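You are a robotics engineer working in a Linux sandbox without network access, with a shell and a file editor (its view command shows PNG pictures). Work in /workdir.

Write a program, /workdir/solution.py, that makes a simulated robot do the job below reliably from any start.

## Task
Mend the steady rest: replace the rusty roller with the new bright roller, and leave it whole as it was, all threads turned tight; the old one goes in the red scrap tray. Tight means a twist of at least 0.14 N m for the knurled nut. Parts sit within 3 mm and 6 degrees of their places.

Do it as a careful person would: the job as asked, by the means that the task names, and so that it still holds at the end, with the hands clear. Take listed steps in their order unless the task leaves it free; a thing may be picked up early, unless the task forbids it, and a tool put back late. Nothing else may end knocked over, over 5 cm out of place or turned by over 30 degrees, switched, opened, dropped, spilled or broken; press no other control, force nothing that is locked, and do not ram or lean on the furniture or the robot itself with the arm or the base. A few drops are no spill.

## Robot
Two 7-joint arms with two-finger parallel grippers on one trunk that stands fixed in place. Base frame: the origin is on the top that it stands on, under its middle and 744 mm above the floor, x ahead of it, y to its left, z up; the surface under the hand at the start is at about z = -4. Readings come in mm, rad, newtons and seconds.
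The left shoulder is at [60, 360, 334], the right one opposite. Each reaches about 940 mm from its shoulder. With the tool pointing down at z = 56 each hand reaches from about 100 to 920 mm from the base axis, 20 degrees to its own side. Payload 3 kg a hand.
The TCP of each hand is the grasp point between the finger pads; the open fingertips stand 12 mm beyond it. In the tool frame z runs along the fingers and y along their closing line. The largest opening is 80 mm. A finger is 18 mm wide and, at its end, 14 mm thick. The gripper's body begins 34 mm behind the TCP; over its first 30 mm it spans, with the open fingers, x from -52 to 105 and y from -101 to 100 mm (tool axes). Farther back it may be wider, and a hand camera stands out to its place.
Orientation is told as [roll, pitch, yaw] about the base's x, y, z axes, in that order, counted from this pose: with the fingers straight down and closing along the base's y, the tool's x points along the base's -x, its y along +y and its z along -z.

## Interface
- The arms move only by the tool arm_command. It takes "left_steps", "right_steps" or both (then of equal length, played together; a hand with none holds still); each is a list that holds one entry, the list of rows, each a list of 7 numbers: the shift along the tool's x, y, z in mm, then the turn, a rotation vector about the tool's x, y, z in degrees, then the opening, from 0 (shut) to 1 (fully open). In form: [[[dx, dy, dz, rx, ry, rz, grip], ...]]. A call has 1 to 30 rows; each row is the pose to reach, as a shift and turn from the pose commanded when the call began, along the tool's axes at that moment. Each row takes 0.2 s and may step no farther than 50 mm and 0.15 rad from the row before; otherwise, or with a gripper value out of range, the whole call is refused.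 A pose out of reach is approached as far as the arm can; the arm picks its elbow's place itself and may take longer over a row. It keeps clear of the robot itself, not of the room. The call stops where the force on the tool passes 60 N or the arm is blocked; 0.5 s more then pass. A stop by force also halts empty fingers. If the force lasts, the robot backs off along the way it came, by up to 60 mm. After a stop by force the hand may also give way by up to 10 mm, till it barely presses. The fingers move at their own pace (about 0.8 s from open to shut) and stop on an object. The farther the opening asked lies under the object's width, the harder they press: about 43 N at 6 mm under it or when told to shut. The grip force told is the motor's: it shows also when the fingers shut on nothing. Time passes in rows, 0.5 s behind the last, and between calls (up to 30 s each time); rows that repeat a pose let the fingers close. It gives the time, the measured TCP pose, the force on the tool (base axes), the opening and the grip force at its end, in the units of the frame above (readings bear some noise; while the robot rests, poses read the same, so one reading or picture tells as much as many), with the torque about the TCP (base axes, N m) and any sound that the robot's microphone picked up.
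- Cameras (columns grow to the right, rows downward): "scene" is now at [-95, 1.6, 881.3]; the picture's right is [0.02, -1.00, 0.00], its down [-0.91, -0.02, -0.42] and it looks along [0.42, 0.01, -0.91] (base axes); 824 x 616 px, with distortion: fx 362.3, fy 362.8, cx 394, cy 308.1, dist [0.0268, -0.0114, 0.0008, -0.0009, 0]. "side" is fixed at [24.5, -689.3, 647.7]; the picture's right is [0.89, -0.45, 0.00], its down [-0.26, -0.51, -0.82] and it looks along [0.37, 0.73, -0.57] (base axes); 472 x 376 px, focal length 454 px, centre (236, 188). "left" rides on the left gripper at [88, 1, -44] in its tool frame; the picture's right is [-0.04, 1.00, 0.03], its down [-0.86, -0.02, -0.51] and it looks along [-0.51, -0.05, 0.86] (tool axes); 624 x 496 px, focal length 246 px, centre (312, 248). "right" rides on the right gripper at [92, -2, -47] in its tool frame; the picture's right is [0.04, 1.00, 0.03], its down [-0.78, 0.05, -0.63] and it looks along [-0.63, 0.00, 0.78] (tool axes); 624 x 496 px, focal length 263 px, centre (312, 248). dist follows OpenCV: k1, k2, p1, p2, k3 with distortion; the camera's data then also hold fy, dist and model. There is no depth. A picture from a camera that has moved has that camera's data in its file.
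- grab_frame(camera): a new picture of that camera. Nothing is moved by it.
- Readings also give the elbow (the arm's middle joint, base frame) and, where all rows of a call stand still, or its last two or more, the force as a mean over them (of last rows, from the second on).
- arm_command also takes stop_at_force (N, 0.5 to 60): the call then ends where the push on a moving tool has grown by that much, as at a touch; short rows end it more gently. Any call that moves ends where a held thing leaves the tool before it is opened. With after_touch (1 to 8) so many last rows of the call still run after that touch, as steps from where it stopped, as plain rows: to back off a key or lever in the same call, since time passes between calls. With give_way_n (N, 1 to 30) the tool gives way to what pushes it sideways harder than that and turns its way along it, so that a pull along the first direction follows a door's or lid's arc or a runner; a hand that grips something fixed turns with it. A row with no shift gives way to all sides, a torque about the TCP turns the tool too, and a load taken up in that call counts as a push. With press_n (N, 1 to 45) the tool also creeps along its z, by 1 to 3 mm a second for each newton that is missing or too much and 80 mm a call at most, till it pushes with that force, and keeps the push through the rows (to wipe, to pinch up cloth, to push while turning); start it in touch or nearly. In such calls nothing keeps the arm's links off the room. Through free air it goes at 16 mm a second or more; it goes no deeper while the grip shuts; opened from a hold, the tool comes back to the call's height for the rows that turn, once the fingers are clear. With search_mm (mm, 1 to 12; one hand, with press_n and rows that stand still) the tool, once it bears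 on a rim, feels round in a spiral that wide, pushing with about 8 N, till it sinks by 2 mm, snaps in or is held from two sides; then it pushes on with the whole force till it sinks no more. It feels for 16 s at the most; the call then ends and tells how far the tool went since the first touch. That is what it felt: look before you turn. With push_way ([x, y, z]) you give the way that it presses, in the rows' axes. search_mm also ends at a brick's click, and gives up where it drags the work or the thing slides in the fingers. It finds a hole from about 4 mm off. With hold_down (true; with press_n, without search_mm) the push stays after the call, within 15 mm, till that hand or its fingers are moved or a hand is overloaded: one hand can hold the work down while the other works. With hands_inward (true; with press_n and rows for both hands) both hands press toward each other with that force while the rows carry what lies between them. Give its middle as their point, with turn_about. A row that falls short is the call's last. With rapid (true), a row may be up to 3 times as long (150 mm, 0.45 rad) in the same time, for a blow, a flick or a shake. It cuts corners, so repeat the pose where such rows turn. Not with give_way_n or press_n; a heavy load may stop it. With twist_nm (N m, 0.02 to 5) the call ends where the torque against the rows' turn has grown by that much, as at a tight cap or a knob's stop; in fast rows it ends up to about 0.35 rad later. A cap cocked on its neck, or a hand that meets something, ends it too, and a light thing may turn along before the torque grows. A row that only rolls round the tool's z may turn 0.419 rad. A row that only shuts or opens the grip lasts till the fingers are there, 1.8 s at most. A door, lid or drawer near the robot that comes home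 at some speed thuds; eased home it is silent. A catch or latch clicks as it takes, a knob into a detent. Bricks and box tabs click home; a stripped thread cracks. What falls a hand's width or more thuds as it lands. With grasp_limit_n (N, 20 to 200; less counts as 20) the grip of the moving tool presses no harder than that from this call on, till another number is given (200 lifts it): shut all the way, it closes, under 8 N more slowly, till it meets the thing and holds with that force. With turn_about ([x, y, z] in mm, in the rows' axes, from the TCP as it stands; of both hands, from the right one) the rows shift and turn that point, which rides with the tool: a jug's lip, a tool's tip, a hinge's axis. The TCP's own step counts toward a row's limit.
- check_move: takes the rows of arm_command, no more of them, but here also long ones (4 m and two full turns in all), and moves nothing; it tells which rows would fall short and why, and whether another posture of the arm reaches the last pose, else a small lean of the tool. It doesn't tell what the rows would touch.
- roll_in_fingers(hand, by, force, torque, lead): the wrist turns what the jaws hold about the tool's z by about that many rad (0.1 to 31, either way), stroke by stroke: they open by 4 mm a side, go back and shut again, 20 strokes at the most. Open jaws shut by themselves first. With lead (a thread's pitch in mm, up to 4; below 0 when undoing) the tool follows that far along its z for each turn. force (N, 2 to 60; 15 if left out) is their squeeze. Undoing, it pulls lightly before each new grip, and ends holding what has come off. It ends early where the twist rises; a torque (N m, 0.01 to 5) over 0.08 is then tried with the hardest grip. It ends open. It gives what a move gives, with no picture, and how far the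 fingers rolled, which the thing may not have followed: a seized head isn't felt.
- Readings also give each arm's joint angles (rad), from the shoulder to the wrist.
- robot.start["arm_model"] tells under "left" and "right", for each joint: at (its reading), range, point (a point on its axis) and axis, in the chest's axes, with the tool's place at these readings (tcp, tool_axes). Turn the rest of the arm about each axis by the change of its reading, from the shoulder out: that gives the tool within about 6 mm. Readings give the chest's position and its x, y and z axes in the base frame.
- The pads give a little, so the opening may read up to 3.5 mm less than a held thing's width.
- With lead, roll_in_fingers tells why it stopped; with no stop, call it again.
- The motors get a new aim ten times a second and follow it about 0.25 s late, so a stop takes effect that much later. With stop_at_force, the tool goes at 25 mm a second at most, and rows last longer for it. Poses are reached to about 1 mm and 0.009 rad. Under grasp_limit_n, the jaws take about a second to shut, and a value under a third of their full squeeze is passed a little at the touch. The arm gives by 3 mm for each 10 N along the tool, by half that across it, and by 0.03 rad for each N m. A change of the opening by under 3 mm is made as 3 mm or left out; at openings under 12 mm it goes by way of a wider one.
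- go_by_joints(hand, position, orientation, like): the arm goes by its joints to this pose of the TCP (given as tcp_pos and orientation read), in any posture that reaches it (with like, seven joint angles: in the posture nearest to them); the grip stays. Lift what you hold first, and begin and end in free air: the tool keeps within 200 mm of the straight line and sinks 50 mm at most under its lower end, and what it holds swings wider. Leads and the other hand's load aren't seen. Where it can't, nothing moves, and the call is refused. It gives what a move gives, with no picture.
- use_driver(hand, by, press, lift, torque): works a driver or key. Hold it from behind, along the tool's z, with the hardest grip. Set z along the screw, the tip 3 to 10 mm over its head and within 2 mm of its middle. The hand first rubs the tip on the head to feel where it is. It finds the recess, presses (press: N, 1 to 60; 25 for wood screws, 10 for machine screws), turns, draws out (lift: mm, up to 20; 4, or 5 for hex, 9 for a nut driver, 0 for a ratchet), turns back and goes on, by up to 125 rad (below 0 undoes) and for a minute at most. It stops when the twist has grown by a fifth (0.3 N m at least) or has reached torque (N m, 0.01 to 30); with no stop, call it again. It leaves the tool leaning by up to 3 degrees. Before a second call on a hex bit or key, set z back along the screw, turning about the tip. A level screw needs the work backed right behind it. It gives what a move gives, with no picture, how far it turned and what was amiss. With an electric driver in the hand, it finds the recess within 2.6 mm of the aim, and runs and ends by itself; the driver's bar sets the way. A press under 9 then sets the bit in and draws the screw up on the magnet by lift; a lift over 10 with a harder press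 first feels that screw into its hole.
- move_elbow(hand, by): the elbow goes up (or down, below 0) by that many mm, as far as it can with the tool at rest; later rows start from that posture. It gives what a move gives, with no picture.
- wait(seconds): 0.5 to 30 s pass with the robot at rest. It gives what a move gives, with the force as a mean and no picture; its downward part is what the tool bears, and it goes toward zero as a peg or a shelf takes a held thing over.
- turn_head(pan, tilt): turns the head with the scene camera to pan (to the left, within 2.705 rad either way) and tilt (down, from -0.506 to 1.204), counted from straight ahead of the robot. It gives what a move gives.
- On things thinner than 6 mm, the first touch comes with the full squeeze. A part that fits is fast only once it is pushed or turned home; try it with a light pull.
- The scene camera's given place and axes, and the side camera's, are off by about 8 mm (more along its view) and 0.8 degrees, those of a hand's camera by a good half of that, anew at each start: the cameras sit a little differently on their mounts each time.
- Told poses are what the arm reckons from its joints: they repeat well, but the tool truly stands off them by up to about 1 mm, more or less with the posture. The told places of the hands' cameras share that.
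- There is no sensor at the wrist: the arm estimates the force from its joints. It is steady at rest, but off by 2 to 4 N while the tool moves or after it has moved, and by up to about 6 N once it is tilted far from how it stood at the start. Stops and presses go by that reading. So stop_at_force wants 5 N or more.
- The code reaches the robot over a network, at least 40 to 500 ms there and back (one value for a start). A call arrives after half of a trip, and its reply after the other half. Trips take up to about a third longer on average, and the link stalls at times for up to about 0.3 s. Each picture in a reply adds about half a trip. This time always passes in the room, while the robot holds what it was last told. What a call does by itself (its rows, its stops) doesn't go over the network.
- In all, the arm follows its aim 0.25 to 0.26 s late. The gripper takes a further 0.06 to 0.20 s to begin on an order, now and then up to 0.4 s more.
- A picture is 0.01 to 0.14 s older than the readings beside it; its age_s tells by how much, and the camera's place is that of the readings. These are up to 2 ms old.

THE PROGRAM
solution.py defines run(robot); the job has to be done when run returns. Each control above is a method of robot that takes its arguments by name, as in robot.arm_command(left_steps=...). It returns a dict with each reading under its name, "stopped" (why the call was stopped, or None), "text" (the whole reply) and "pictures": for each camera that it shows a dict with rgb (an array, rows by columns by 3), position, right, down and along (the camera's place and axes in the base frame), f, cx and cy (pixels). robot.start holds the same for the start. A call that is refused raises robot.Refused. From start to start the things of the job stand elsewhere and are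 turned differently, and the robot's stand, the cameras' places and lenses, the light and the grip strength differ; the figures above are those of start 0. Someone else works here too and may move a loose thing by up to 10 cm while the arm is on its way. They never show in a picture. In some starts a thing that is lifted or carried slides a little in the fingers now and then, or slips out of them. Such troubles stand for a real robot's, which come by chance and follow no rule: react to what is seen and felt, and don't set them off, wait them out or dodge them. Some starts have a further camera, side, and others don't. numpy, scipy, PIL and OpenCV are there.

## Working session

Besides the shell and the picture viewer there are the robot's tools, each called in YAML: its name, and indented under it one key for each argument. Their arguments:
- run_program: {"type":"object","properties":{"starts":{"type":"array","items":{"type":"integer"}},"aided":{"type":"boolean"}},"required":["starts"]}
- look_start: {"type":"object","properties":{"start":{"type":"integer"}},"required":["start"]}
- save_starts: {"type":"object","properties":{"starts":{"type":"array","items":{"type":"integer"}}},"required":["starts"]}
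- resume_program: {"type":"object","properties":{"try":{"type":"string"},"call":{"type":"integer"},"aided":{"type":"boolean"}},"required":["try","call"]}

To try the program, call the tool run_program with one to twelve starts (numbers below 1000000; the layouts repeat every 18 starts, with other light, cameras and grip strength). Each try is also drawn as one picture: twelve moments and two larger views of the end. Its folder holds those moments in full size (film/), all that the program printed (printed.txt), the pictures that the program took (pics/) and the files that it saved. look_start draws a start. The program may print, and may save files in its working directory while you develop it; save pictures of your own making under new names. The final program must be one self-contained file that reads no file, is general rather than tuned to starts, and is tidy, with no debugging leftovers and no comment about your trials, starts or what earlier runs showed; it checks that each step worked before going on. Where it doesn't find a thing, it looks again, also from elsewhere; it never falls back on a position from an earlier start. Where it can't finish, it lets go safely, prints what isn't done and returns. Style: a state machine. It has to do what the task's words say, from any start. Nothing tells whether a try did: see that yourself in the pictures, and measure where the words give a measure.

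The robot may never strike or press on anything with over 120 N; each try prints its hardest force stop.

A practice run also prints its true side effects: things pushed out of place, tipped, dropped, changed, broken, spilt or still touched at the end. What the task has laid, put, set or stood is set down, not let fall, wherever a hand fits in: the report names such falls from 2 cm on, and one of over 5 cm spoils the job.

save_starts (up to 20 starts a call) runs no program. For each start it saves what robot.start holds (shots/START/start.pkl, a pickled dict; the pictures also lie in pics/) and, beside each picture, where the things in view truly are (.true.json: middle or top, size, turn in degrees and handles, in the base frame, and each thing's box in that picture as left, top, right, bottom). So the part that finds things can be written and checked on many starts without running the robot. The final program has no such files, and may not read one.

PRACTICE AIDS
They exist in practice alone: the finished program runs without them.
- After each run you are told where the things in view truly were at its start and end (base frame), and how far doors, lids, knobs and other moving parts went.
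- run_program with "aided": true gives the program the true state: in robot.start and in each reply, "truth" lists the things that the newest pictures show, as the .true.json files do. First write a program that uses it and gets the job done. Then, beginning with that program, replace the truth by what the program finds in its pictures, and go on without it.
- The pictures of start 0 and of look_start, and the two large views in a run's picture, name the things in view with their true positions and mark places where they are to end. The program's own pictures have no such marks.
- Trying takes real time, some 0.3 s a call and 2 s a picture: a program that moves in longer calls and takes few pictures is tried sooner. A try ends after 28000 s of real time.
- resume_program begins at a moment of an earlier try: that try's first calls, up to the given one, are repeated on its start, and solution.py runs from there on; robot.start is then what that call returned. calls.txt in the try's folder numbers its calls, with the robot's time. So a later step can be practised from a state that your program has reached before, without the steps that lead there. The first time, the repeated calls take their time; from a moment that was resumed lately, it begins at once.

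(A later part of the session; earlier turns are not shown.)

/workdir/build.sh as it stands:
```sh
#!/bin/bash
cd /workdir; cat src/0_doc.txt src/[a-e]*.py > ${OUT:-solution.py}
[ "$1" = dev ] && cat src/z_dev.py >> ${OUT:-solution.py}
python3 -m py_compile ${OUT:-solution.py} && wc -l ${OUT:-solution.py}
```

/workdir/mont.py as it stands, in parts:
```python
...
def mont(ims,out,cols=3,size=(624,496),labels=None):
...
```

run_program:
  starts: [1800,2701,3602,4513,5414,6316,7210,8117,9015,18006,27012,36007]

```text
start 1800: the program ran to its end; ended at 883 s after 347 calls; force stops 0; side effects: none; picture: runs/034_start1800/film.png
truly, at the start (base frame, mm): bright roller middle [277.0, 40.0, 43.0], turned -87.0 degrees; thrust collar middle [277.0, 40.0, 58.0], turned -87.0 degrees; bright roller middle [481.0, 302.0, 6.0], turned -124.0 degrees; thrust collar middle [356.0, 1.0, 58.0], turned -87.0 degrees; bright roller middle [351.0, 88.0, 43.0], turned -87.0 degrees; thrust collar middle [351.0, 88.0, 58.0], turned -87.0 degrees; knurled nut middle [277.0, 40.0, 70.0], turned -87.0 degrees; knurled nut middle [356.0, 1.0, 71.0], turned -140.0 degrees; knurled nut middle [351.0, 88.0, 70.0], turned -87.0 degrees; rusty roller middle [356.0, 1.0, 43.0], turned -87.0 degrees; red scrap tray top [257.0, -222.0, 0.0], turned -71.0 degrees; leaflet middle [632.0, 194.0, 131.0], turned -91.0 degrees; oilstone middle [624.0, -400.0, 17.0], turned -53.0 degrees; steady rest middle [325.0, 43.0, 36.0], turned -87.0 degrees; red scrap tray middle [257.0, -222.0, 11.0], turned -71.0 degrees; marker pen middle [682.0, 497.0, 5.0], turned -18.0 degrees
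truly, at the end (base frame, mm): bright roller middle [277.0, 41.0, 43.0], turned -87.0 degrees; thrust collar middle [277.0, 41.0, 58.0], turned -87.0 degrees; bright roller middle [356.0, 1.0, 43.0], turned -167.0 degrees; thrust collar middle [355.0, 1.0, 58.0], turned -103.0 degrees; bright roller middle [351.0, 89.0, 43.0], turned -87.0 degrees; thrust collar middle [351.0, 89.0, 58.0], turned -87.0 degrees; knurled nut middle [277.0, 41.0, 70.0], turned -87.0 degrees; knurled nut middle [355.0, 1.0, 70.0], turned 30.0 degrees; knurled nut middle [351.0, 89.0, 70.0], turned -87.0 degrees; rusty roller middle [282.0, -205.0, 10.0], turned -118.0 degrees; red scrap tray top [257.0, -222.0, 0.0], turned -71.0 degrees
The nut bears a twist of 0.41 N m.
The nut bears a twist of 0.48 N m.
The nut bears a twist of 0.56 N m.
The steady rest is mended.

start 2701: the program ran to its end; ended at 764 s after 286 calls; force stops 0; side effects: none; picture: runs/034_start2701/film.png
truly, at the start (base frame, mm): bright roller middle [311.0, 64.0, 38.0], turned -101.0 degrees; thrust collar middle [311.0, 64.0, 51.0], turned -101.0 degrees; bright roller middle [323.0, 262.0, 6.0], turned 26.0 degrees; thrust collar middle [369.0, 13.0, 51.0], turned -101.0 degrees; bright roller middle [385.0, 89.0, 38.0], turned -101.0 degrees; thrust collar middle [385.0, 89.0, 51.0], turned -101.0 degrees; knurled nut middle [311.0, 64.0, 63.0], turned -101.0 degrees; knurled nut middle [369.0, 13.0, 63.0], turned 71.0 degrees; knurled nut middle [385.0, 89.0, 63.0], turned -101.0 degrees; rusty roller middle [369.0, 13.0, 38.0], turned -101.0 degrees; red scrap tray top [315.0, -237.0, 1.0], turned -101.0 degrees; leaflet middle [648.0, 104.0, 141.0], turned -95.0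 degrees; steady rest middle [352.0, 56.0, 32.0], turned -101.0 degrees; red scrap tray middle [315.0, -237.0, 11.0], turned -101.0 degrees; marker pen middle [719.0, 531.0, 6.0], turned -78.0 degrees
truly, at the end (base frame, mm): bright roller middle [311.0, 64.0, 38.0], turned -102.0 degrees; thrust collar middle [311.0, 64.0, 51.0], turned -102.0 degrees; bright roller middle [369.0, 13.0, 38.0], turned 25.0 degrees; thrust collar middle [369.0, 13.0, 51.0], turned -107.0 degrees; bright roller middle [385.0, 89.0, 38.0], turned -102.0 degrees; thrust collar middle [385.0, 89.0, 51.0], turned -102.0 degrees; knurled nut middle [311.0, 64.0, 63.0], turned -102.0 degrees; knurled nut middle [369.0, 13.0, 63.0], turned 111.0 degrees; knurled nut middle [385.0, 89.0, 63.0], turned -102.0 degrees; rusty roller middle [315.0, -238.0, 9.0], turned -144.0 degrees; red scrap tray top [315.0, -237.0, 1.0], turned -101.0 degrees
FIT: the collar has slipped out of the fingers
The nut bears a twist of 0.31 N m.
The nut bears a twist of 0.44 N m.
The nut bears a twist of 0.31 N m.
The steady rest is mended.

start 3602: the program ran to its end; ended at 3919 s after 1850 calls; force stops 0; side effects: none; picture: runs/034_start3602/film.png
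truly, at the start (base frame, mm): bright roller middle [207.0, 0.0, 39.0], turned -88.0 degrees; thrust collar middle [207.0, 0.0, 54.0], turned -88.0 degrees; bright roller middle [164.0, 143.0, 3.0], turned 95.0 degrees; thrust collar middle [284.0, -42.0, 54.0], turned -88.0 degrees; bright roller middle [281.0, 45.0, 39.0], turned -88.0 degrees; thrust collar middle [281.0, 45.0, 54.0], turned -88.0 degrees; knurled nut middle [207.0, 0.0, 67.0], turned -88.0 degrees; knurled nut middle [284.0, -42.0, 68.0], turned 100.0 degrees; knurled nut middle [281.0, 45.0, 67.0], turned -88.0 degrees; rusty roller middle [284.0, -42.0, 39.0], turned -88.0 degrees; red scrap tray top [218.0, -314.0, -2.0], turned -90.0 degrees; leaflet middle [563.0, 1.0, 126.0], turned -84.0 degrees; oilstone middle [571.0, -456.0, 4.0], turned -49.0 degrees; marker pen middle [505.0, 399.0, 2.0], turned -95.0 degrees; steady rest middle [254.0, 1.0, 32.0], turned -88.0 degrees
truly, at the end (base frame, mm): bright roller middle [201.0, 18.0, 39.0], turned -89.0 degrees; thrust collar middle [201.0, 18.0, 54.0], turned -89.0 degrees; bright roller middle [277.0, -24.0, 39.0], turned 135.0 degrees; thrust collar middle [277.0, -24.0, 54.0], turned -89.0 degrees; bright roller middle [275.0, 63.0, 39.0], turned -89.0 degrees; thrust collar middle [275.0, 63.0, 54.0], turned -89.0 degrees; knurled nut middle [201.0, 18.0, 67.0], turned -89.0 degrees; knurled nut middle [277.0, -24.0, 67.0], turned 60.0 degrees; knurled nut middle [275.0, 63.0, 67.0], turned -89.0 degrees; rusty roller middle [243.0, -305.0, 7.0], turned 151.0 degrees; red scrap tray top [218.0, -314.0, -2.0], turned -90.0 degrees
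UNSCREW: the nut does not come off
UNSCREW: the nut does not come off
UNSCREW: the nut does not come off
UNSCREW: the nut does not come off
UNSCREW: the nut does not come off
UNSCREW: the nut does not come off
UNSCREW: the nut does not come off
UNSCREW: the nut does not come off
PICK_UP: the new roller has moved
The nut bears a twist of 0.58 N m.
The nut bears a twist of 0.36 N m.
The nut bears a twist of 0.51 N m.
The steady rest is mended.

start 4513: the program ran to its end; ended at 1341 s after 516 calls; force stops 0; side effects: none; picture: runs/034_start4513/film.png
truly, at the start (base frame, mm): bright roller middle [297.0, 49.0, 45.0], turned -97.0 degrees; thrust collar middle [297.0, 49.0, 60.0], turned -97.0 degrees; bright roller middle [318.0, 342.0, 9.0], turned -114.0 degrees; thrust collar middle [365.0, -3.0, 60.0], turned -97.0 degrees; bright roller middle [376.0, 82.0, 45.0], turned -97.0 degrees; thrust collar middle [376.0, 82.0, 60.0], turned -97.0 degrees; knurled nut middle [297.0, 49.0, 72.0], turned -97.0 degrees; knurled nut middle [365.0, -3.0, 72.0], turned -97.0 degrees; knurled nut middle [376.0, 82.0, 72.0], turned -97.0 degrees; rusty roller middle [365.0, -3.0, 45.0], turned -97.0 degrees; red scrap tray top [267.0, -247.0, 4.0], turned -97.0 degrees; leaflet middle [621.0, 58.0, 138.0], turned -97.0 degrees; steady rest middle [343.0, 43.0, 38.0], turned -97.0 degrees; marker pen middle [725.0, 450.0, 9.0], turned -10.0 degrees
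truly, at the end (base frame, mm): bright roller middle [297.0, 49.0, 45.0], turned -97.0 degrees; thrust collar middle [297.0, 49.0, 60.0], turned -97.0 degrees; bright roller middle [365.0, -3.0, 45.0], turned -160.0 degrees; thrust collar middle [365.0, -3.0, 60.0], turned -100.0 degrees; bright roller middle [376.0, 82.0, 45.0], turned -97.0 degrees; thrust collar middle [376.0, 82.0, 60.0], turned -97.0 degrees; knurled nut middle [297.0, 49.0, 72.0], turned -97.0 degrees; knurled nut middle [365.0, -3.0, 72.0], turned -120.0 degrees; knurled nut middle [376.0, 82.0, 72.0], turned -97.0 degrees; rusty roller middle [292.0, -233.0, 13.0], turned -149.0 degrees; red scrap tray top [267.0, -247.0, 4.0], turned -97.0 degrees; oilstone middle [527.0, -515.0, 11.0], turned 75.0 degrees
UNSCREW: the nut does not come off
LAY_ASIDE: the nut has slipped out of the fingers
PICK_UP: the collar has slipped out of the fingers
FIT: the nut has slipped out of the fingers
The nut bears a twist of 0.43 N m.
The nut bears a twist of 0.31 N m.
The nut bears a twist of 0.34 N m.
The steady rest is mended.

start 5414: the program ran to its end; ended at 803 s after 339 calls; force stops 0; side effects: none; picture: runs/034_start5414/film.png
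truly, at the start (base frame, mm): bright roller middle [319.0, 49.0, 36.0], turned -88.0 degrees; thrust collar middle [319.0, 49.0, 50.0], turned -88.0 degrees; bright roller middle [203.0, 221.0, 0.0], turned -148.0 degrees; thrust collar middle [394.0, 9.0, 50.0], turned -88.0 degrees; bright roller middle [391.0, 94.0, 36.0], turned -88.0 degrees; thrust collar middle [391.0, 94.0, 50.0], turned -88.0 degrees; knurled nut middle [319.0, 49.0, 63.0], turned -88.0 degrees; knurled nut middle [394.0, 9.0, 63.0], turned 52.0 degrees; knurled nut middle [391.0, 94.0, 63.0], turned -88.0 degrees; rusty roller middle [394.0, 9.0, 36.0], turned -88.0 degrees; red scrap tray top [340.0, -264.0, -5.0], turned -86.0 degrees; leaflet middle [651.0, -32.0, 114.0], turned -76.0 degrees; marker pen middle [647.0, 472.0, -1.0], turned -3.0 degrees; oilstone middle [731.0, -443.0, 1.0], turned -67.0 degrees; steady rest middle [365.0, 50.0, 29.0], turned -88.0 degrees
truly, at the end (base frame, mm): bright roller middle [319.0, 49.0, 36.0], turned -88.0 degrees; thrust collar middle [319.0, 49.0, 50.0], turned -88.0 degrees; bright roller middle [394.0, 9.0, 36.0], turned -172.0 degrees; thrust collar middle [393.0, 9.0, 50.0], turned -143.0 degrees; bright roller middle [391.0, 94.0, 36.0], turned -88.0 degrees; thrust collar middle [391.0, 94.0, 50.0], turned -88.0 degrees; knurled nut middle [318.0, 49.0, 63.0], turned -88.0 degrees; knurled nut middle [394.0, 9.0, 63.0], turned 165.0 degrees; knurled nut middle [391.0, 94.0, 63.0], turned -88.0 degrees; rusty roller middle [341.0, -264.0, 4.0], turned -117.0 degrees; red scrap tray top [340.0, -264.0, -5.0], turned -86.0 degrees
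The nut bears a twist of 0.44 N m.
The nut bears a twist of 0.43 N m.
The nut bears a twist of 0.50 N m.
The steady rest is mended.

start 6316: the program ran to its end; ended at 931 s after 287 calls; force stops 0; side effects: none; picture: runs/034_start6316/film.png
truly, at the start (base frame, mm): bright roller middle [234.0, 13.0, 40.0], turned -85.0 degrees; thrust collar middle [234.0, 13.0, 55.0], turned -85.0 degrees; bright roller middle [191.0, 210.0, 5.0], turned 174.0 degrees; thrust collar middle [312.0, -24.0, 55.0], turned -85.0 degrees; bright roller middle [305.0, 61.0, 40.0], turned -85.0 degrees; thrust collar middle [305.0, 61.0, 55.0], turned -85.0 degrees; knurled nut middle [234.0, 13.0, 67.0], turned -85.0 degrees; knurled nut middle [312.0, -24.0, 70.0], turned -141.0 degrees; knurled nut middle [305.0, 61.0, 67.0], turned -85.0 degrees; rusty roller middle [312.0, -24.0, 40.0], turned -85.0 degrees; red scrap tray top [246.0, -253.0, -1.0], turned -83.0 degrees; leaflet middle [541.0, 145.0, 129.0], turned -92.0 degrees; steady rest middle [280.0, 16.0, 33.0], turned -85.0 degrees; marker pen middle [630.0, 502.0, 3.0], turned -65.0 degrees; oilstone middle [643.0, -470.0, 6.0], turned -116.0 degrees
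truly, at the end (base frame, mm): bright roller middle [234.0, 13.0, 40.0], turned -85.0 degrees; thrust collar middle [234.0, 13.0, 55.0], turned -85.0 degrees; bright roller middle [311.0, -24.0, 40.0], turned 150.0 degrees; thrust collar middle [312.0, -24.0, 55.0], turned -87.0 degrees; bright roller middle [304.0, 61.0, 40.0], turned -85.0 degrees; thrust collar middle [304.0, 61.0, 55.0], turned -85.0 degrees; knurled nut middle [234.0, 13.0, 67.0], turned -85.0 degrees; knurled nut middle [311.0, -24.0, 67.0], turned -170.0 degrees; knurled nut middle [304.0, 61.0, 67.0], turned -85.0 degrees; rusty roller middle [249.0, -248.0, 9.0], turned -109.0 degrees; red scrap tray top [246.0, -253.0, -1.0], turned -83.0 degrees
The nut bears a twist of 0.30 N m.
The nut bears a twist of 0.45 N m.
The nut bears a twist of 0.39 N m.
The steady rest is mended.

start 7210: the program ran to its end; ended at 848 s after 321 calls; force stops 0; side effects: none; picture: runs/034_start7210/film.png
truly, at the start (base frame, mm): bright roller middle [312.0, 14.0, 43.0], turned -83.0 degrees; thrust collar middle [312.0, 14.0, 57.0], turned -83.0 degrees; bright roller middle [316.0, 185.0, 8.0], turned -31.0 degrees; thrust collar middle [388.0, -17.0, 57.0], turned -83.0 degrees; bright roller middle [377.0, 65.0, 43.0], turned -83.0 degrees; thrust collar middle [377.0, 65.0, 57.0], turned -83.0 degrees; knurled nut middle [312.0, 14.0, 69.0], turned -83.0 degrees; knurled nut middle [388.0, -17.0, 69.0], turned -83.0 degrees; knurled nut middle [377.0, 65.0, 69.0], turned -83.0 degrees; rusty roller middle [388.0, -17.0, 43.0], turned -83.0 degrees; red scrap tray top [336.0, -257.0, 3.0], turned -81.0 degrees; leaflet middle [656.0, 115.0, 139.0], turned -92.0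 degrees; red scrap tray middle [336.0, -257.0, 15.0], turned -81.0 degrees; marker pen middle [704.0, 464.0, 7.0], turned -89.0 degrees; steady rest middle [356.0, 20.0, 36.0], turned -83.0 degrees
truly, at the end (base frame, mm): bright roller middle [312.0, 14.0, 43.0], turned -83.0 degrees; thrust collar middle [312.0, 14.0, 57.0], turned -83.0 degrees; bright roller middle [388.0, -17.0, 43.0], turned -50.0 degrees; thrust collar middle [388.0, -17.0, 57.0], turned -83.0 degrees; bright roller middle [377.0, 65.0, 43.0], turned -83.0 degrees; thrust collar middle [377.0, 65.0, 57.0], turned -83.0 degrees; knurled nut middle [312.0, 14.0, 69.0], turned -83.0 degrees; knurled nut middle [388.0, -17.0, 69.0], turned 148.0 degrees; knurled nut middle [377.0, 65.0, 69.0], turned -83.0 degrees; rusty roller middle [339.0, -257.0, 12.0], turned -109.0 degrees; red scrap tray top [336.0, -257.0, 3.0], turned -81.0 degrees
The nut bears a twist of 0.42 N m.
The nut bears a twist of 0.39 N m.
The nut bears a twist of 0.37 N m.
The steady rest is mended.

start 8117: the program ran to its end; ended at 1139 s after 440 calls; force stops 0; side effects: none; picture: runs/034_start8117/film.png
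truly, at the start (base frame, mm): bright roller middle [212.0, 158.0, 43.0], turned -104.0 degrees; thrust collar middle [212.0, 158.0, 58.0], turned -104.0 degrees; bright roller middle [310.0, 418.0, 7.0], turned 131.0 degrees; thrust collar middle [275.0, 97.0, 58.0], turned -104.0 degrees; bright roller middle [296.0, 183.0, 43.0], turned -104.0 degrees; thrust collar middle [296.0, 183.0, 58.0], turned -104.0 degrees; knurled nut middle [212.0, 158.0, 71.0], turned -104.0 degrees; knurled nut middle [275.0, 97.0, 71.0], turned -104.0 degrees; knurled nut middle [296.0, 183.0, 71.0], turned -104.0 degrees; rusty roller middle [275.0, 97.0, 43.0], turned -104.0 degrees; red scrap tray top [239.0, -108.0, 1.0], turned -87.0 degrees; leaflet middle [532.0, 120.0, 130.0], turned -83.0 degrees; marker pen middle [500.0, 658.0, 6.0], turned -23.0 degrees
truly, at the end (base frame, mm): bright roller middle [212.0, 159.0, 43.0], turned -104.0 degrees; thrust collar middle [212.0, 159.0, 58.0], turned -104.0 degrees; bright roller middle [275.0, 98.0, 43.0], turned 117.0 degrees; thrust collar middle [275.0, 98.0, 58.0], turned -104.0 degrees; bright roller middle [296.0, 183.0, 43.0], turned -104.0 degrees; thrust collar middle [296.0, 183.0, 58.0], turned -104.0 degrees; knurled nut middle [212.0, 159.0, 71.0], turned -104.0 degrees; knurled nut middle [275.0, 98.0, 71.0], turned -169.0 degrees; knurled nut middle [296.0, 183.0, 71.0], turned -104.0 degrees; rusty roller middle [239.0, -109.0, 11.0], turned -130.0 degrees; red scrap tray top [239.0, -108.0, 1.0], turned -87.0 degrees; marker pen middle [500.0, 658.0, 6.0], turned -23.0 degrees
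PICK_UP: the new roller has moved
The nut bears a twist of 0.45 N m.
The nut bears a twist of 0.30 N m.
The nut bears a twist of 0.36 N m.
The steady rest is mended.

start 9015: the program ran to its end; ended at 805 s after 327 calls; force stops 0; side effects: none; picture: runs/034_start9015/film.png
truly, at the start (base frame, mm): bright roller middle [271.0, 54.0, 33.0], turned -85.0 degrees; thrust collar middle [271.0, 54.0, 46.0], turned -85.0 degrees; bright roller middle [53.0, 208.0, -1.0], turned -84.0 degrees; thrust collar middle [343.0, 20.0, 46.0], turned -85.0 degrees; bright roller middle [336.0, 100.0, 33.0], turned -85.0 degrees; thrust collar middle [336.0, 100.0, 46.0], turned -85.0 degrees; knurled nut middle [271.0, 54.0, 58.0], turned -85.0 degrees; knurled nut middle [343.0, 20.0, 60.0], turned 54.0 degrees; knurled nut middle [336.0, 100.0, 58.0], turned -85.0 degrees; rusty roller middle [343.0, 20.0, 33.0], turned -85.0 degrees; red scrap tray top [301.0, -198.0, -6.0], turned -80.0 degrees; leaflet middle [583.0, 184.0, 132.0], turned -85.0 degrees; oilstone middle [639.0, -343.0, 1.0], turned -35.0 degrees; marker pen middle [634.0, 558.0, -1.0], turned -71.0 degrees; steady rest middle [314.0, 58.0, 26.0], turned -85.0 degrees; red scrap tray middle [301.0, -198.0, 4.0], turned -80.0 degrees
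truly, at the end (base frame, mm): bright roller middle [270.0, 55.0, 33.0], turned -85.0 degrees; thrust collar middle [270.0, 55.0, 46.0], turned -85.0 degrees; bright roller middle [342.0, 21.0, 33.0], turned -121.0 degrees; thrust collar middle [342.0, 21.0, 46.0], turned -87.0 degrees; bright roller middle [336.0, 100.0, 33.0], turned -85.0 degrees; thrust collar middle [336.0, 100.0, 46.0], turned -85.0 degrees; knurled nut middle [270.0, 55.0, 58.0], turned -85.0 degrees; knurled nut middle [342.0, 21.0, 58.0], turned 108.0 degrees; knurled nut middle [336.0, 101.0, 58.0], turned -85.0 degrees; rusty roller middle [301.0, -199.0, 3.0], turned -106.0 degrees; red scrap tray top [301.0, -198.0, -6.0], turned -80.0 degrees
The nut bears a twist of 0.52 N m.
The nut bears a twist of 0.54 N m.
The nut bears a twist of 0.44 N m.
The steady rest is mended.

start 18006: the program ran to its end; ended at 1079 s after 363 calls; force stops 0; side effects: none; picture: runs/034_start18006/film.png
truly, at the start (base frame, mm): bright roller middle [236.0, 95.0, 39.0], turned -90.0 degrees; thrust collar middle [236.0, 95.0, 54.0], turned -90.0 degrees; bright roller middle [239.0, 341.0, 4.0], turned -62.0 degrees; thrust collar middle [309.0, 53.0, 54.0], turned -90.0 degrees; bright roller middle [309.0, 136.0, 39.0], turned -90.0 degrees; thrust collar middle [309.0, 136.0, 54.0], turned -90.0 degrees; knurled nut middle [236.0, 95.0, 66.0], turned -90.0 degrees; knurled nut middle [309.0, 53.0, 66.0], turned -90.0 degrees; knurled nut middle [309.0, 136.0, 66.0], turned -90.0 degrees; rusty roller middle [309.0, 53.0, 39.0], turned -90.0 degrees; red scrap tray top [254.0, -186.0, 0.0], turned -90.0 degrees; leaflet middle [561.0, 15.0, 122.0], turned -87.0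 degrees; marker pen middle [608.0, 556.0, 4.0], turned -46.0 degrees
truly, at the end (base frame, mm): bright roller middle [236.0, 95.0, 39.0], turned -90.0 degrees; thrust collar middle [236.0, 95.0, 54.0], turned -90.0 degrees; bright roller middle [309.0, 53.0, 39.0], turned -24.0 degrees; thrust collar middle [309.0, 53.0, 54.0], turned -90.0 degrees; bright roller middle [309.0, 136.0, 39.0], turned -90.0 degrees; thrust collar middle [309.0, 136.0, 54.0], turned -90.0 degrees; knurled nut middle [236.0, 95.0, 66.0], turned -90.0 degrees; knurled nut middle [309.0, 53.0, 66.0], turned 140.0 degrees; knurled nut middle [309.0, 137.0, 66.0], turned -90.0 degrees; rusty roller middle [255.0, -186.0, 9.0], turned -108.0 degrees; red scrap tray top [254.0, -186.0, 0.0], turned -90.0 degrees
PICK_UP: the new roller has moved
The nut bears a twist of 0.31 N m.
The nut bears a twist of 0.53 N m.
The nut bears a twist of 0.51 N m.
The steady rest is mended.

start 27012: the program ran to its end; ended at 940 s after 422 calls; force stops 0; side effects: none; picture: runs/034_start27012/film.png
truly, at the start (base frame, mm): bright roller middle [296.0, 108.0, 34.0], turned -99.0 degrees; thrust collar middle [296.0, 108.0, 48.0], turned -99.0 degrees; bright roller middle [225.0, 316.0, 0.0], turned -162.0 degrees; thrust collar middle [359.0, 57.0, 48.0], turned -99.0 degrees; bright roller middle [372.0, 137.0, 34.0], turned -99.0 degrees; thrust collar middle [372.0, 137.0, 48.0], turned -99.0 degrees; knurled nut middle [296.0, 108.0, 60.0], turned -99.0 degrees; knurled nut middle [359.0, 57.0, 60.0], turned 115.0 degrees; knurled nut middle [372.0, 137.0, 60.0], turned -99.0 degrees; rusty roller middle [359.0, 57.0, 34.0], turned -99.0 degrees; red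 scrap tray top [309.0, -194.0, -5.0], turned -94.0 degrees; leaflet middle [602.0, 8.0, 133.0], turned -91.0 degrees; marker pen middle [615.0, 519.0, 0.0], turned -13.0 degrees; steady rest middle [340.0, 101.0, 27.0], turned -99.0 degrees; oilstone middle [654.0, -360.0, 2.0], turned -102.0 degrees
truly, at the end (base frame, mm): bright roller middle [296.0, 108.0, 34.0], turned -99.0 degrees; thrust collar middle [296.0, 108.0, 48.0], turned -99.0 degrees; bright roller middle [359.0, 57.0, 34.0], turned -94.0 degrees; thrust collar middle [359.0, 57.0, 48.0], turned -100.0 degrees; bright roller middle [372.0, 137.0, 34.0], turned -99.0 degrees; thrust collar middle [372.0, 137.0, 48.0], turned -99.0 degrees; knurled nut middle [296.0, 108.0, 60.0], turned -99.0 degrees; knurled nut middle [359.0, 57.0, 60.0], turned -172.0 degrees; knurled nut middle [372.0, 137.0, 60.0], turned -99.0 degrees; rusty roller middle [310.0, -193.0, 4.0], turned -120.0 degrees; red scrap tray top [309.0, -194.0, -5.0], turned -94.0 degrees
The nut bears a twist of 0.21 N m.
The nut bears a twist of 0.17 N m.
The nut bears a twist of 0.32 N m.
The steady rest is mended.

start 36007: the program ran to its end; ended at 1143 s after 516 calls; force stops 0; side effects: none; picture: runs/034_start36007/film.png
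truly, at the start (base frame, mm): bright roller middle [222.0, -10.0, 40.0], turned -85.0 degrees; thrust collar middle [222.0, -10.0, 55.0], turned -85.0 degrees; bright roller middle [217.0, 288.0, 5.0], turned -72.0 degrees; thrust collar middle [298.0, -45.0, 55.0], turned -85.0 degrees; bright roller middle [290.0, 39.0, 40.0], turned -85.0 degrees; thrust collar middle [290.0, 39.0, 55.0], turned -85.0 degrees; knurled nut middle [222.0, -10.0, 67.0], turned -85.0 degrees; knurled nut middle [298.0, -45.0, 67.0], turned 120.0 degrees; knurled nut middle [290.0, 39.0, 67.0], turned -85.0 degrees; rusty roller middle [298.0, -45.0, 40.0], turned -85.0 degrees; red scrap tray top [247.0, -251.0, 0.0], turned -83.0 degrees; leaflet middle [522.0, -9.0, 119.0], turned -77.0 degrees; oilstone middle [580.0, -486.0, 15.0], turned -84.0 degrees; steady rest middle [267.0, -6.0, 34.0], turned -85.0 degrees; marker pen middle [474.0, 523.0, 5.0], turned -64.0 degrees
truly, at the end (base frame, mm): bright roller middle [222.0, -10.0, 40.0], turned -85.0 degrees; thrust collar middle [222.0, -10.0, 55.0], turned -85.0 degrees; bright roller middle [298.0, -45.0, 40.0], turned -96.0 degrees; thrust collar middle [298.0, -45.0, 55.0], turned -84.0 degrees; bright roller middle [290.0, 38.0, 40.0], turned -85.0 degrees; thrust collar middle [290.0, 38.0, 55.0], turned -85.0 degrees; knurled nut middle [222.0, -10.0, 67.0], turned -85.0 degrees; knurled nut middle [298.0, -45.0, 67.0], turned -59.0 degrees; knurled nut middle [290.0, 38.0, 67.0], turned -85.0 degrees; rusty roller middle [247.0, -248.0, 9.0], turned -68.0 degrees; red scrap tray top [247.0, -251.0, 0.0], turned -83.0 degrees; marker pen middle [474.0, 523.0, 5.0], turned -64.0 degrees; oilstone middle [580.0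, -486.0, 15.0], turned -84.0 degrees
PICK_UP: the collar has slipped out of the fingers
The nut bears a twist of 0.37 N m.
The nut bears a twist of 0.33 N m.
The nut bears a twist of 0.21 N m.
The steady rest is mended.
```

```bash
cd /workdir; sed -n 40,100p runs/034_start3602/calls.txt | cut -c1-230; ls runs/034_start3602/pics | head -5; ls runs/034_start3602/pics | wc -l
```

```text
40 90.2 s check_move
41 94.1 s arm_command
42 94.3 s grab_frame
43 94.7 s check_move
44 98.2 s arm_command
45 98.5 s grab_frame
46 98.8 s check_move
47 103.6 s arm_command
48 103.8 s grab_frame
49 106.8 s arm_command
50 108.4 s arm_command
51 108.6 s grab_frame
52 111.0 s arm_command
53 113.1 s arm_command
54 115.0 s arm_command
55 116.1 s arm_command
56 189.7 s roll_in_fingers
57 190.9 s arm_command
58 191.1 s grab_frame
59 193.2 s arm_command
60 194.2 s arm_command
61 195.1 s arm_command
62 196.1 s arm_command
63 198.0 s arm_command
64 199.1 s arm_command
65 272.6 s roll_in_fingers
66 273.8 s arm_command
67 274.0 s grab_frame
68 276.1 s arm_command
69 277.1 s arm_command
70 278.1 s arm_command
71 279.0 s arm_command
72 280.9 s arm_command
73 282.1 s arm_command
74 352.0 s roll_in_fingers
75 353.1 s arm_command
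76 353.4 s grab_frame
77 354.5 s arm_command
78 355.4 s arm_command
79 356.4 s arm_command
80 357.3 s arm_command
81 359.5 s arm_command
82 360.6 s arm_command
83 365.6 s arm_command
84 365.9 s grab_frame
85 368.3 s arm_command
86 368.6 s grab_frame
87 369.7 s arm_command
88 370.6 s arm_command
89 371.5 s arm_command
90 372.5 s arm_command
91 374.6 s arm_command
92 375.8 s arm_command
93 387.4 s roll_in_fingers
94 388.6 s arm_command
95 388.8 s grab_frame
96 389.9 s arm_command
97 390.8 s arm_command
98 391.8 s arm_command
99 393.8 s arm_command
100 394.9 s arm_command
000_left.json
000_left.png
000_right.json
000_right.png
000_scene.json
606
```

```bash
cd /workdir && for r in 034_start3602 034_start4513; do awk '{if($4=="roll_in_fingers") printf "#%s:%.0f ", $1, $2-p; p=$2}' runs/$r/calls.txt; echo; done; ls runs/034_start3602/pics | grep png | sed -n 5,30p | tr '\n' ' '; cat mont.py
```

```text
#56:74 #65:74 #74:70 #93:12 #110:12 #127:12 #143:12 #159:12 #172:12 #191:12 #210:12 #229:12 #248:12 #265:12 #284:12 #299:12 #318:12 #335:12 #352:12 #371:12 #388:12 #407:12 #426:12 #444:12 #461:12 #480:12 #497:12 #514:12 #532:12 #547:12 #566:12 #583:12 #600:12 #617:12 #634:12 #651:12 #667:12 #682:12 #699:12 #716:12 #735:12 #754:12 #773:12 #792:12 #811:12 #826:12 #843:12 #858:12 #877:12 #892:12 #909:12 #926:12 #943:12 #960:12 #977:12 #996:12 #1013:12 #1030:12 #1049:12 #1067:12 #1086:12 #1102:12 #1121:12 #1140:12 #1156:12 #1173:12 #1191:12 #1209:12 #1224:12 #1241:12 #1259:12 #1276:12 #1293:12 #1311:12 #1330:12 #1347:12 #1362:12 #1379:12 #1395:12 #1411:12 #1428:12 #1447:12 #1463:12 #1478:12 #1495:12 #1512:12 #1530:12 #1549:19 #1752:70 #1761:69 #1792:38 
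#36:12 #52:76 #61:67 #68:67 #75:21 #90:12 #104:12 #120:12 #134:12 #151:12 #168:12 #187:12 #203:18 #411:64 #420:73 #451:48 
008_scene.png 014_right.png 018_right.png 022_right.png 025_right.png 029_right.png 034_right.png 046_left.png 050_left.png 053_left.png 057_left.png 061_left.png 064_left.png 073_left.png 083_left.png 093_left.png 1001_left.png 1010_left.png 1016_left.png 1018_left.png 101_left.png 1028_left.png 1036_left.png 1038_left.png 103_left.png 1047_left.png import sys,glob,cv2,numpy as np
def mont(ims,out,cols=3,size=(624,496),labels=None):
    L=[]
    for i,im in enumerate(ims):
        if isinstance(im,str): lab=im.split('/')[-1]; im=cv2.imread(im)
        else: lab=str(i); im=im[...,::-1].copy()
        if labels: lab=str(labels[i])
        im=cv2.resize(im,size,interpolation=cv2.INTER_AREA if im.shape[1]>size[0] else cv2.INTER_CUBIC)
        cv2.putText(im,lab,(4,16),0,0.5,(0,255,255),1,cv2.LINE_AA); L.append(im)
    while len(L)%cols: L.append(np.zeros_like(L[0]))
    cv2.imwrite(out,np.vstack([np.hstack(L[i:i+cols]) for i in range(0,len(L),cols)]))
if __name__=='__main__':
    w=int(sys.argv[2]); mont(sys.argv[3:],'my/m.png',int(sys.argv[1]),(w,int(w*496/624)))
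```

```bash
cd /workdir && python3 - <<'E'
import cv2,glob,numpy as np
from mont import mont
for run,out in (('034_start3602','a'),):
    f=sorted(glob.glob(f'runs/{run}/pics/*_left.png'),key=lambda s:int(s.split('/')[-1].split('_')[0]))
    g=sorted(glob.glob(f'runs/034_start4513/pics/*_right.png'),key=lambda s:int(s.split('/')[-1].split('_')[0]))
    pick=[f[i] for i in (6,7,8,9,10,11,12,40)]+[g[i] for i in (6,11,12,13,14,15,16,25)]
    mont([(255*(cv2.imread(p)[170:370,190:440,::-1]/255)**.6).astype(np.uint8) for p in pick],'my/m.png',4,(375,300),[p.split('/')[-1] for p in pick])
E
./build.sh dev
```

```text
1598 solution.py
```

View /workdir/my/m.png

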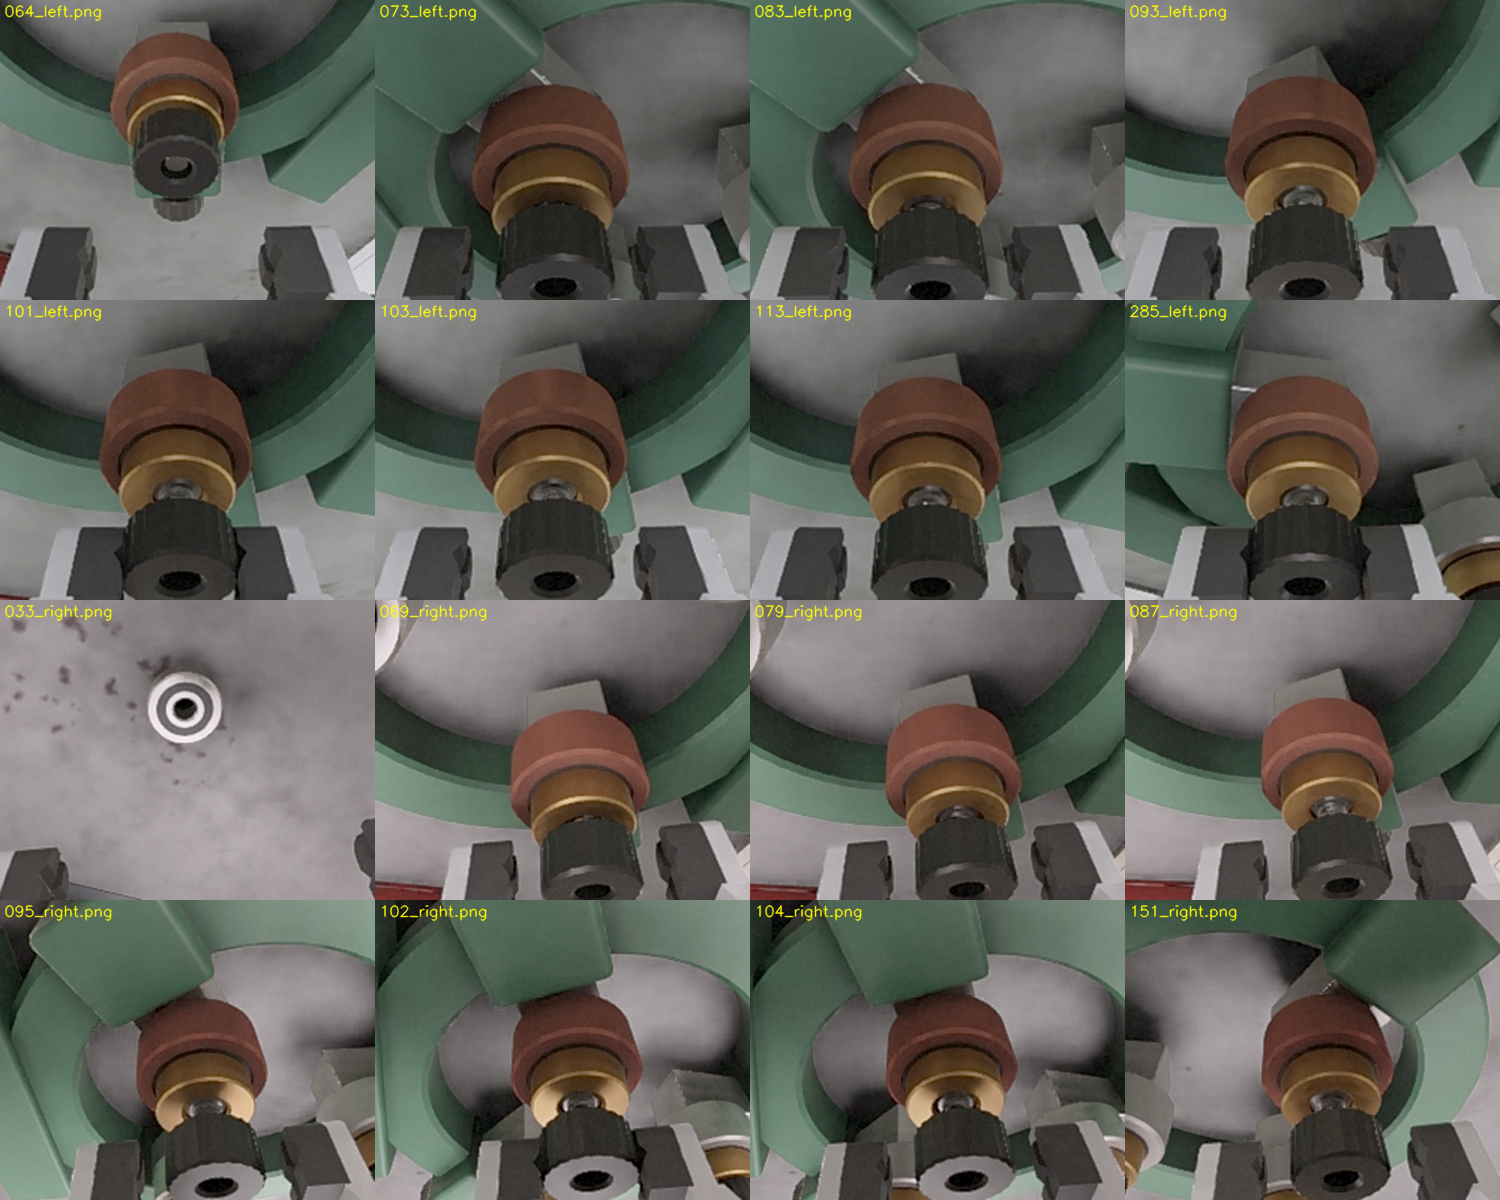

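run_program:
  starts: [3602,4513]
  aided: true

```text
start 3602: the program ran to its end; ended at 990 s after 338 calls; force stops 0; side effects: none; picture: runs/035_start3602/film.png
truly, at the start (base frame, mm): bright roller middle [207.0, 0.0, 39.0], turned -88.0 degrees; thrust collar middle [207.0, 0.0, 54.0], turned -88.0 degrees; bright roller middle [164.0, 143.0, 3.0], turned 95.0 degrees; thrust collar middle [284.0, -42.0, 54.0], turned -88.0 degrees; bright roller middle [281.0, 45.0, 39.0], turned -88.0 degrees; thrust collar middle [281.0, 45.0, 54.0], turned -88.0 degrees; knurled nut middle [207.0, 0.0, 67.0], turned -88.0 degrees; knurled nut middle [284.0, -42.0, 68.0], turned 100.0 degrees; knurled nut middle [281.0, 45.0, 67.0], turned -88.0 degrees; rusty roller middle [284.0, -42.0, 39.0], turned -88.0 degrees; red scrap tray top [218.0, -314.0, -2.0], turned -90.0 degrees; leaflet middle [563.0, 1.0, 126.0], turned -84.0 degrees; oilstone middle [571.0, -456.0, 4.0], turned -49.0 degrees; marker pen middle [505.0, 399.0, 2.0], turned -95.0 degrees; steady rest middle [254.0, 1.0, 32.0], turned -88.0 degrees
truly, at the end (base frame, mm): bright roller middle [206.0, 1.0, 39.0], turned -88.0 degrees; thrust collar middle [206.0, 1.0, 54.0], turned -88.0 degrees; bright roller middle [283.0, -41.0, 39.0], turned 72.0 degrees; thrust collar middle [283.0, -41.0, 54.0], turned -105.0 degrees; bright roller middle [280.0, 46.0, 39.0], turned -88.0 degrees; thrust collar middle [280.0, 46.0, 54.0], turned -88.0 degrees; knurled nut middle [206.0, 1.0, 67.0], turned -88.0 degrees; knurled nut middle [283.0, -41.0, 67.0], turned 172.0 degrees; knurled nut middle [280.0, 46.0, 67.0], turned -88.0 degrees; rusty roller middle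 [244.0, -306.0, 7.0], turned 153.0 degrees; red scrap tray top [218.0, -314.0, -2.0], turned -90.0 degrees
The nut bears a twist of 0.44 N m.
The nut bears a twist of 0.60 N m.
The nut bears a twist of 0.70 N m.
The steady rest is mended.

start 4513: the program ran to its end; ended at 1009 s after 354 calls; force stops 0; side effects: none; picture: runs/035_start4513/film.png
truly, at the start (base frame, mm): bright roller middle [297.0, 49.0, 45.0], turned -97.0 degrees; thrust collar middle [297.0, 49.0, 60.0], turned -97.0 degrees; bright roller middle [318.0, 342.0, 9.0], turned -114.0 degrees; thrust collar middle [365.0, -3.0, 60.0], turned -97.0 degrees; bright roller middle [376.0, 82.0, 45.0], turned -97.0 degrees; thrust collar middle [376.0, 82.0, 60.0], turned -97.0 degrees; knurled nut middle [297.0, 49.0, 72.0], turned -97.0 degrees; knurled nut middle [365.0, -3.0, 72.0], turned -97.0 degrees; knurled nut middle [376.0, 82.0, 72.0], turned -97.0 degrees; rusty roller middle [365.0, -3.0, 45.0], turned -97.0 degrees; red scrap tray top [267.0, -247.0, 4.0], turned -97.0 degrees; leaflet middle [621.0, 58.0, 138.0], turned -97.0 degrees; steady rest middle [343.0, 43.0, 38.0], turned -97.0 degrees; marker pen middle [725.0, 450.0, 9.0], turned -10.0 degrees
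truly, at the end (base frame, mm): bright roller middle [297.0, 49.0, 45.0], turned -97.0 degrees; thrust collar middle [297.0, 49.0, 60.0], turned -97.0 degrees; bright roller middle [365.0, -3.0, 45.0], turned -160.0 degrees; thrust collar middle [365.0, -3.0, 60.0], turned -98.0 degrees; bright roller middle [376.0, 82.0, 45.0], turned -97.0 degrees; thrust collar middle [376.0, 82.0, 60.0], turned -97.0 degrees; knurled nut middle [297.0, 49.0, 72.0], turned -97.0 degrees; knurled nut middle [365.0, -3.0, 72.0], turned 165.0 degrees; knurled nut middle [376.0, 82.0, 72.0], turned -97.0 degrees; rusty roller middle [292.0, -234.0, 13.0], turned -148.0 degrees; red scrap tray top [267.0, -247.0, 4.0], turned -97.0 degrees; oilstone middle [527.0, -515.0, 11.0], turned 75.0 degrees
The nut bears a twist of 0.27 N m.
The nut bears a twist of 0.35 N m.
The nut bears a twist of 0.39 N m.
The steady rest is mended.
```

```bash
cd /workdir; cat runs/02[3459]_*/trace.txt runs/03[0-5]_*/trace.txt 2>/dev/null | grep "'by': -31" | sed -E "s/.*strokes: ([0-9]+)', ?/\1 /; s/.*strokes: ([0-9]+)'\]/\1 -/" | cut -c1-150 | sort -k2,30 -k1,1n | uniq -c | head -60
cat > solution.py <<'E'
def run(robot):
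    s=robot.start
    h='left' if s['left_tcp_pos'][2]<150 else 'right'
    def show(o): print([l for l in o['text'].split('\n') if not l.startswith(('left','right','chest','head'))],o[h+'_tcp_pos'],o[h+'_orientation'],o[h+'_force'],o[h+'_wrist_torque'],o[h+'_opening'])
    show(s)
E
```

```text
     17 2 'stopped: it has come off its thread and is still held']
     10 3 'stopped: it has come off its thread and is still held']
     17 4 'stopped: it has come off its thread and is still held']
     11 5 'stopped: it has come off its thread and is still held']
      2 6 'stopped: it has come off its thread and is still held']
     38 2 'stopped: the twist at the wrist rose to the torque asked for']
      1 0 -
      5 1 -
      2 2 -
      1 3 -
     52 5 -
     59 6 -
      3 7 -
```

resume_program:
  try: "034_start3602"
  call: 93
  aided: true

```text
start 3602: the program ran to its end; ended at 388 s after 0 calls; force stops 0; side effects: the hand isn't clear of sr collar1; picture: runs/036_start3602/film.png
truly, at the start (base frame, mm): bright roller middle [207.0, 0.0, 39.0], turned -88.0 degrees; thrust collar middle [207.0, 0.0, 54.0], turned -88.0 degrees; bright roller middle [164.0, 143.0, 3.0], turned 95.0 degrees; thrust collar middle [284.0, -42.0, 54.0], turned -88.0 degrees; bright roller middle [281.0, 45.0, 39.0], turned -88.0 degrees; thrust collar middle [281.0, 45.0, 54.0], turned -88.0 degrees; knurled nut middle [207.0, 0.0, 67.0], turned -88.0 degrees; knurled nut middle [284.0, -42.0, 68.0], turned 100.0 degrees; knurled nut middle [281.0, 45.0, 67.0], turned -88.0 degrees; rusty roller middle [284.0, -42.0, 39.0], turned -88.0 degrees; red scrap tray top [218.0, -314.0, -2.0], turned -90.0 degrees; leaflet middle [563.0, 1.0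, 126.0], turned -84.0 degrees; oilstone middle [571.0, -456.0, 4.0], turned -49.0 degrees; marker pen middle [505.0, 399.0, 2.0], turned -95.0 degrees; steady rest middle [254.0, 1.0, 32.0], turned -88.0 degrees
truly, at the end (base frame, mm): bright roller middle [207.0, 0.0, 39.0], turned -88.0 degrees; thrust collar middle [207.0, 0.0, 54.0], turned -88.0 degrees; bright roller middle [164.0, 143.0, 3.0], turned 95.0 degrees; thrust collar middle [283.0, -41.0, 54.0], turned -88.0 degrees; bright roller middle [281.0, 46.0, 39.0], turned -88.0 degrees; thrust collar middle [281.0, 46.0, 54.0], turned -88.0 degrees; knurled nut middle [207.0, 0.0, 67.0], turned -88.0 degrees; knurled nut middle [283.0, -41.0, 76.0], turned 140.0 degrees; knurled nut middle [281.0, 46.0, 67.0], turned -88.0 degrees; rusty roller middle [283.0, -41.0, 39.0], turned -88.0 degrees; red scrap tray top [218.0, -314.0, -2.0], turned -90.0 degrees; steady rest middle [254.0, 2.0, 32.0], turned -88.0 degrees; leaflet middle [563.0, 1.0, 126.0], turned -84.0 degrees; red scrap tray middle [218.0, -314.0, 9.0], turned -90.0 degrees
['time_s: 387.4', 'fingers rolled: -0.017', 'strokes: 2', 'stopped: the twist at the wrist rose to the torque asked for'] [282.9, -41.2, 82.6] [0.0, 0.005, -1.243] [-0.7, -0.9, 1.0] [0.27, -0.12, -0.04] 39.6
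```

```bash
cd /workdir && cat > probe0.py <<'E'
import numpy as np
def run(robot):
    s=robot.start
    h='left' if s['left_tcp_pos'][2]<150 else 'right'
    def show(n,o): print(n,(o['stopped'] or '')[:45],o[h+'_tcp_pos'],o[h+'_orientation'][2],'F',o[h+'_force'],'Tz',o[h+'_wrist_torque'][2],'op',o[h+'_opening'])
    def cmd(n,rows,**k): o=robot.arm_command(**{h+'_steps':[[list(map(float,r)) for r in rows]]},**k); show(n,o); return o
    def nut():
        T=[t for t in robot.grab_frame(camera=h)['truth'] if t['name']=='knurled nut' and 'centre' in t]
        t=max(T,key=lambda t:t['centre'][2]); print('   nut',{k:v for k,v in t.items() if k in('centre','yaw','size','tilt')})
    def grip(): cmd('grip',[[0]*7]*2,grasp_limit_n=20); cmd('grip',[[0]*7]*2,grasp_limit_n=200)
    def pull(mm,f): return cmd('pull',[[0,0,-mm*(i+1)/20,0,0,0,0] for i in range(20)],stop_at_force=f)
    def turn(d,n=10,dz=0,**k): return cmd('turn%d'%d,[[0,0,dz*(i+1)/n,0,0,d*(i+1)/n,0] for i in range(n)],**k)
E
cat probe0.py > solution.py; cat >> solution.py <<'E'
    nut(); grip(); o=pull(8,10); nut()
    for i in range(4): turn(-5)
    nut(); turn(-40); nut(); pull(8,10); nut()
E
```

```text
(no output)
```

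resume_program:
  try: "034_start3602"
  call: 93
  aided: true

```text
start 3602: the program ran to its end; ended at 415 s after 14 calls; force stops 0; side effects: sr nut1 is still touched; picture: runs/037_start3602/film.png
truly, at the start (base frame, mm): bright roller middle [207.0, 0.0, 39.0], turned -88.0 degrees; thrust collar middle [207.0, 0.0, 54.0], turned -88.0 degrees; bright roller middle [164.0, 143.0, 3.0], turned 95.0 degrees; thrust collar middle [284.0, -42.0, 54.0], turned -88.0 degrees; bright roller middle [281.0, 45.0, 39.0], turned -88.0 degrees; thrust collar middle [281.0, 45.0, 54.0], turned -88.0 degrees; knurled nut middle [207.0, 0.0, 67.0], turned -88.0 degrees; knurled nut middle [284.0, -42.0, 68.0], turned 100.0 degrees; knurled nut middle [281.0, 45.0, 67.0], turned -88.0 degrees; rusty roller middle [284.0, -42.0, 39.0], turned -88.0 degrees; red scrap tray top [218.0, -314.0, -2.0], turned -90.0 degrees; leaflet middle [563.0, 1.0, 126.0], turned -84.0 degrees; oilstone middle [571.0, -456.0, 4.0], turned -49.0 degrees; marker pen middle [505.0, 399.0, 2.0], turned -95.0 degrees; steady rest middle [254.0, 1.0, 32.0], turned -88.0 degrees
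truly, at the end (base frame, mm): bright roller middle [207.0, 0.0, 39.0], turned -88.0 degrees; thrust collar middle [207.0, 0.0, 54.0], turned -88.0 degrees; bright roller middle [164.0, 143.0, 3.0], turned 95.0 degrees; thrust collar middle [283.0, -41.0, 54.0], turned -88.0 degrees; bright roller middle [281.0, 46.0, 39.0], turned -88.0 degrees; thrust collar middle [281.0, 46.0, 54.0], turned -88.0 degrees; knurled nut middle [207.0, 0.0, 67.0], turned -88.0 degrees; knurled nut middle [283.0, -41.0, 92.0], turned -160.0 degrees; knurled nut middle [281.0, 46.0, 67.0], turned -88.0 degrees; rusty roller middle [283.0, -41.0, 39.0], turned -88.0 degrees; red scrap tray top [218.0, -314.0, -2.0], turned -90.0 degrees; steady rest middle [254.0, 2.0, 32.0], turned -88.0 degrees; leaflet middle [563.0, 1.0, 126.0], turned -84.0 degrees; red scrap tray middle [218.0, -314.0, 9.0], turned -90.0 degrees
   nut {'centre': [283.0, -41.0, 76.0], 'size': [26.0, 26.0, 14.0], 'yaw': 140.0, 'tilt': 0}
grip  [282.9, -41.2, 82.6] -1.243 F [-1.1, -1.2, 1.3] Tz -0.04 op 25.2
grip  [282.9, -41.2, 82.6] -1.243 F [-0.7, -0.9, 1.1] Tz -0.04 op 24.7
pull  [283.2, -41.0, 90.4] -1.243 F [0.5, -0.3, -0.3] Tz 0.03 op 24.7
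   nut {'centre': [284.0, -41.0, 84.0], 'size': [26.0, 26.0, 14.0], 'yaw': 140.0, 'tilt': 0}
turn-5  [283.1, -40.9, 90.3] -1.16 F [-0.2, -0.7, -1.3] Tz -0.03 op 24.7
turn-5  [282.9, -40.9, 90.5] -1.07 F [-0.8, 0.1, -0.1] Tz -0.03 op 24.7
turn-5  [283.4, -40.7, 90.2] -0.979 F [0.0, 0.6, -0.1] Tz 0.0 op 24.7
turn-5  [283.1, -41.5, 90.2] -0.893 F [0.2, 1.4, 0.2] Tz -0.12 op 24.7
   nut {'centre': [283.0, -42.0, 83.0], 'size': [26.0, 26.0, 14.0], 'yaw': 160.0, 'tilt': 0}
turn-40  [282.9, -40.7, 90.3] -0.197 F [0.4, -0.7, 0.1] Tz -0.01 op 24.7
   nut {'centre': [283.0, -41.0, 83.0], 'size': [26.0, 26.0, 14.0], 'yaw': -160.0, 'tilt': 0}
pull  [282.8, -41.2, 98.7] -0.197 F [-0.3, 0.2, -1.0] Tz 0.01 op 24.7
   nut {'centre': [283.0, -41.0, 92.0], 'size': [26.0, 26.0, 14.0], 'yaw': -160.0, 'tilt': 0}
```

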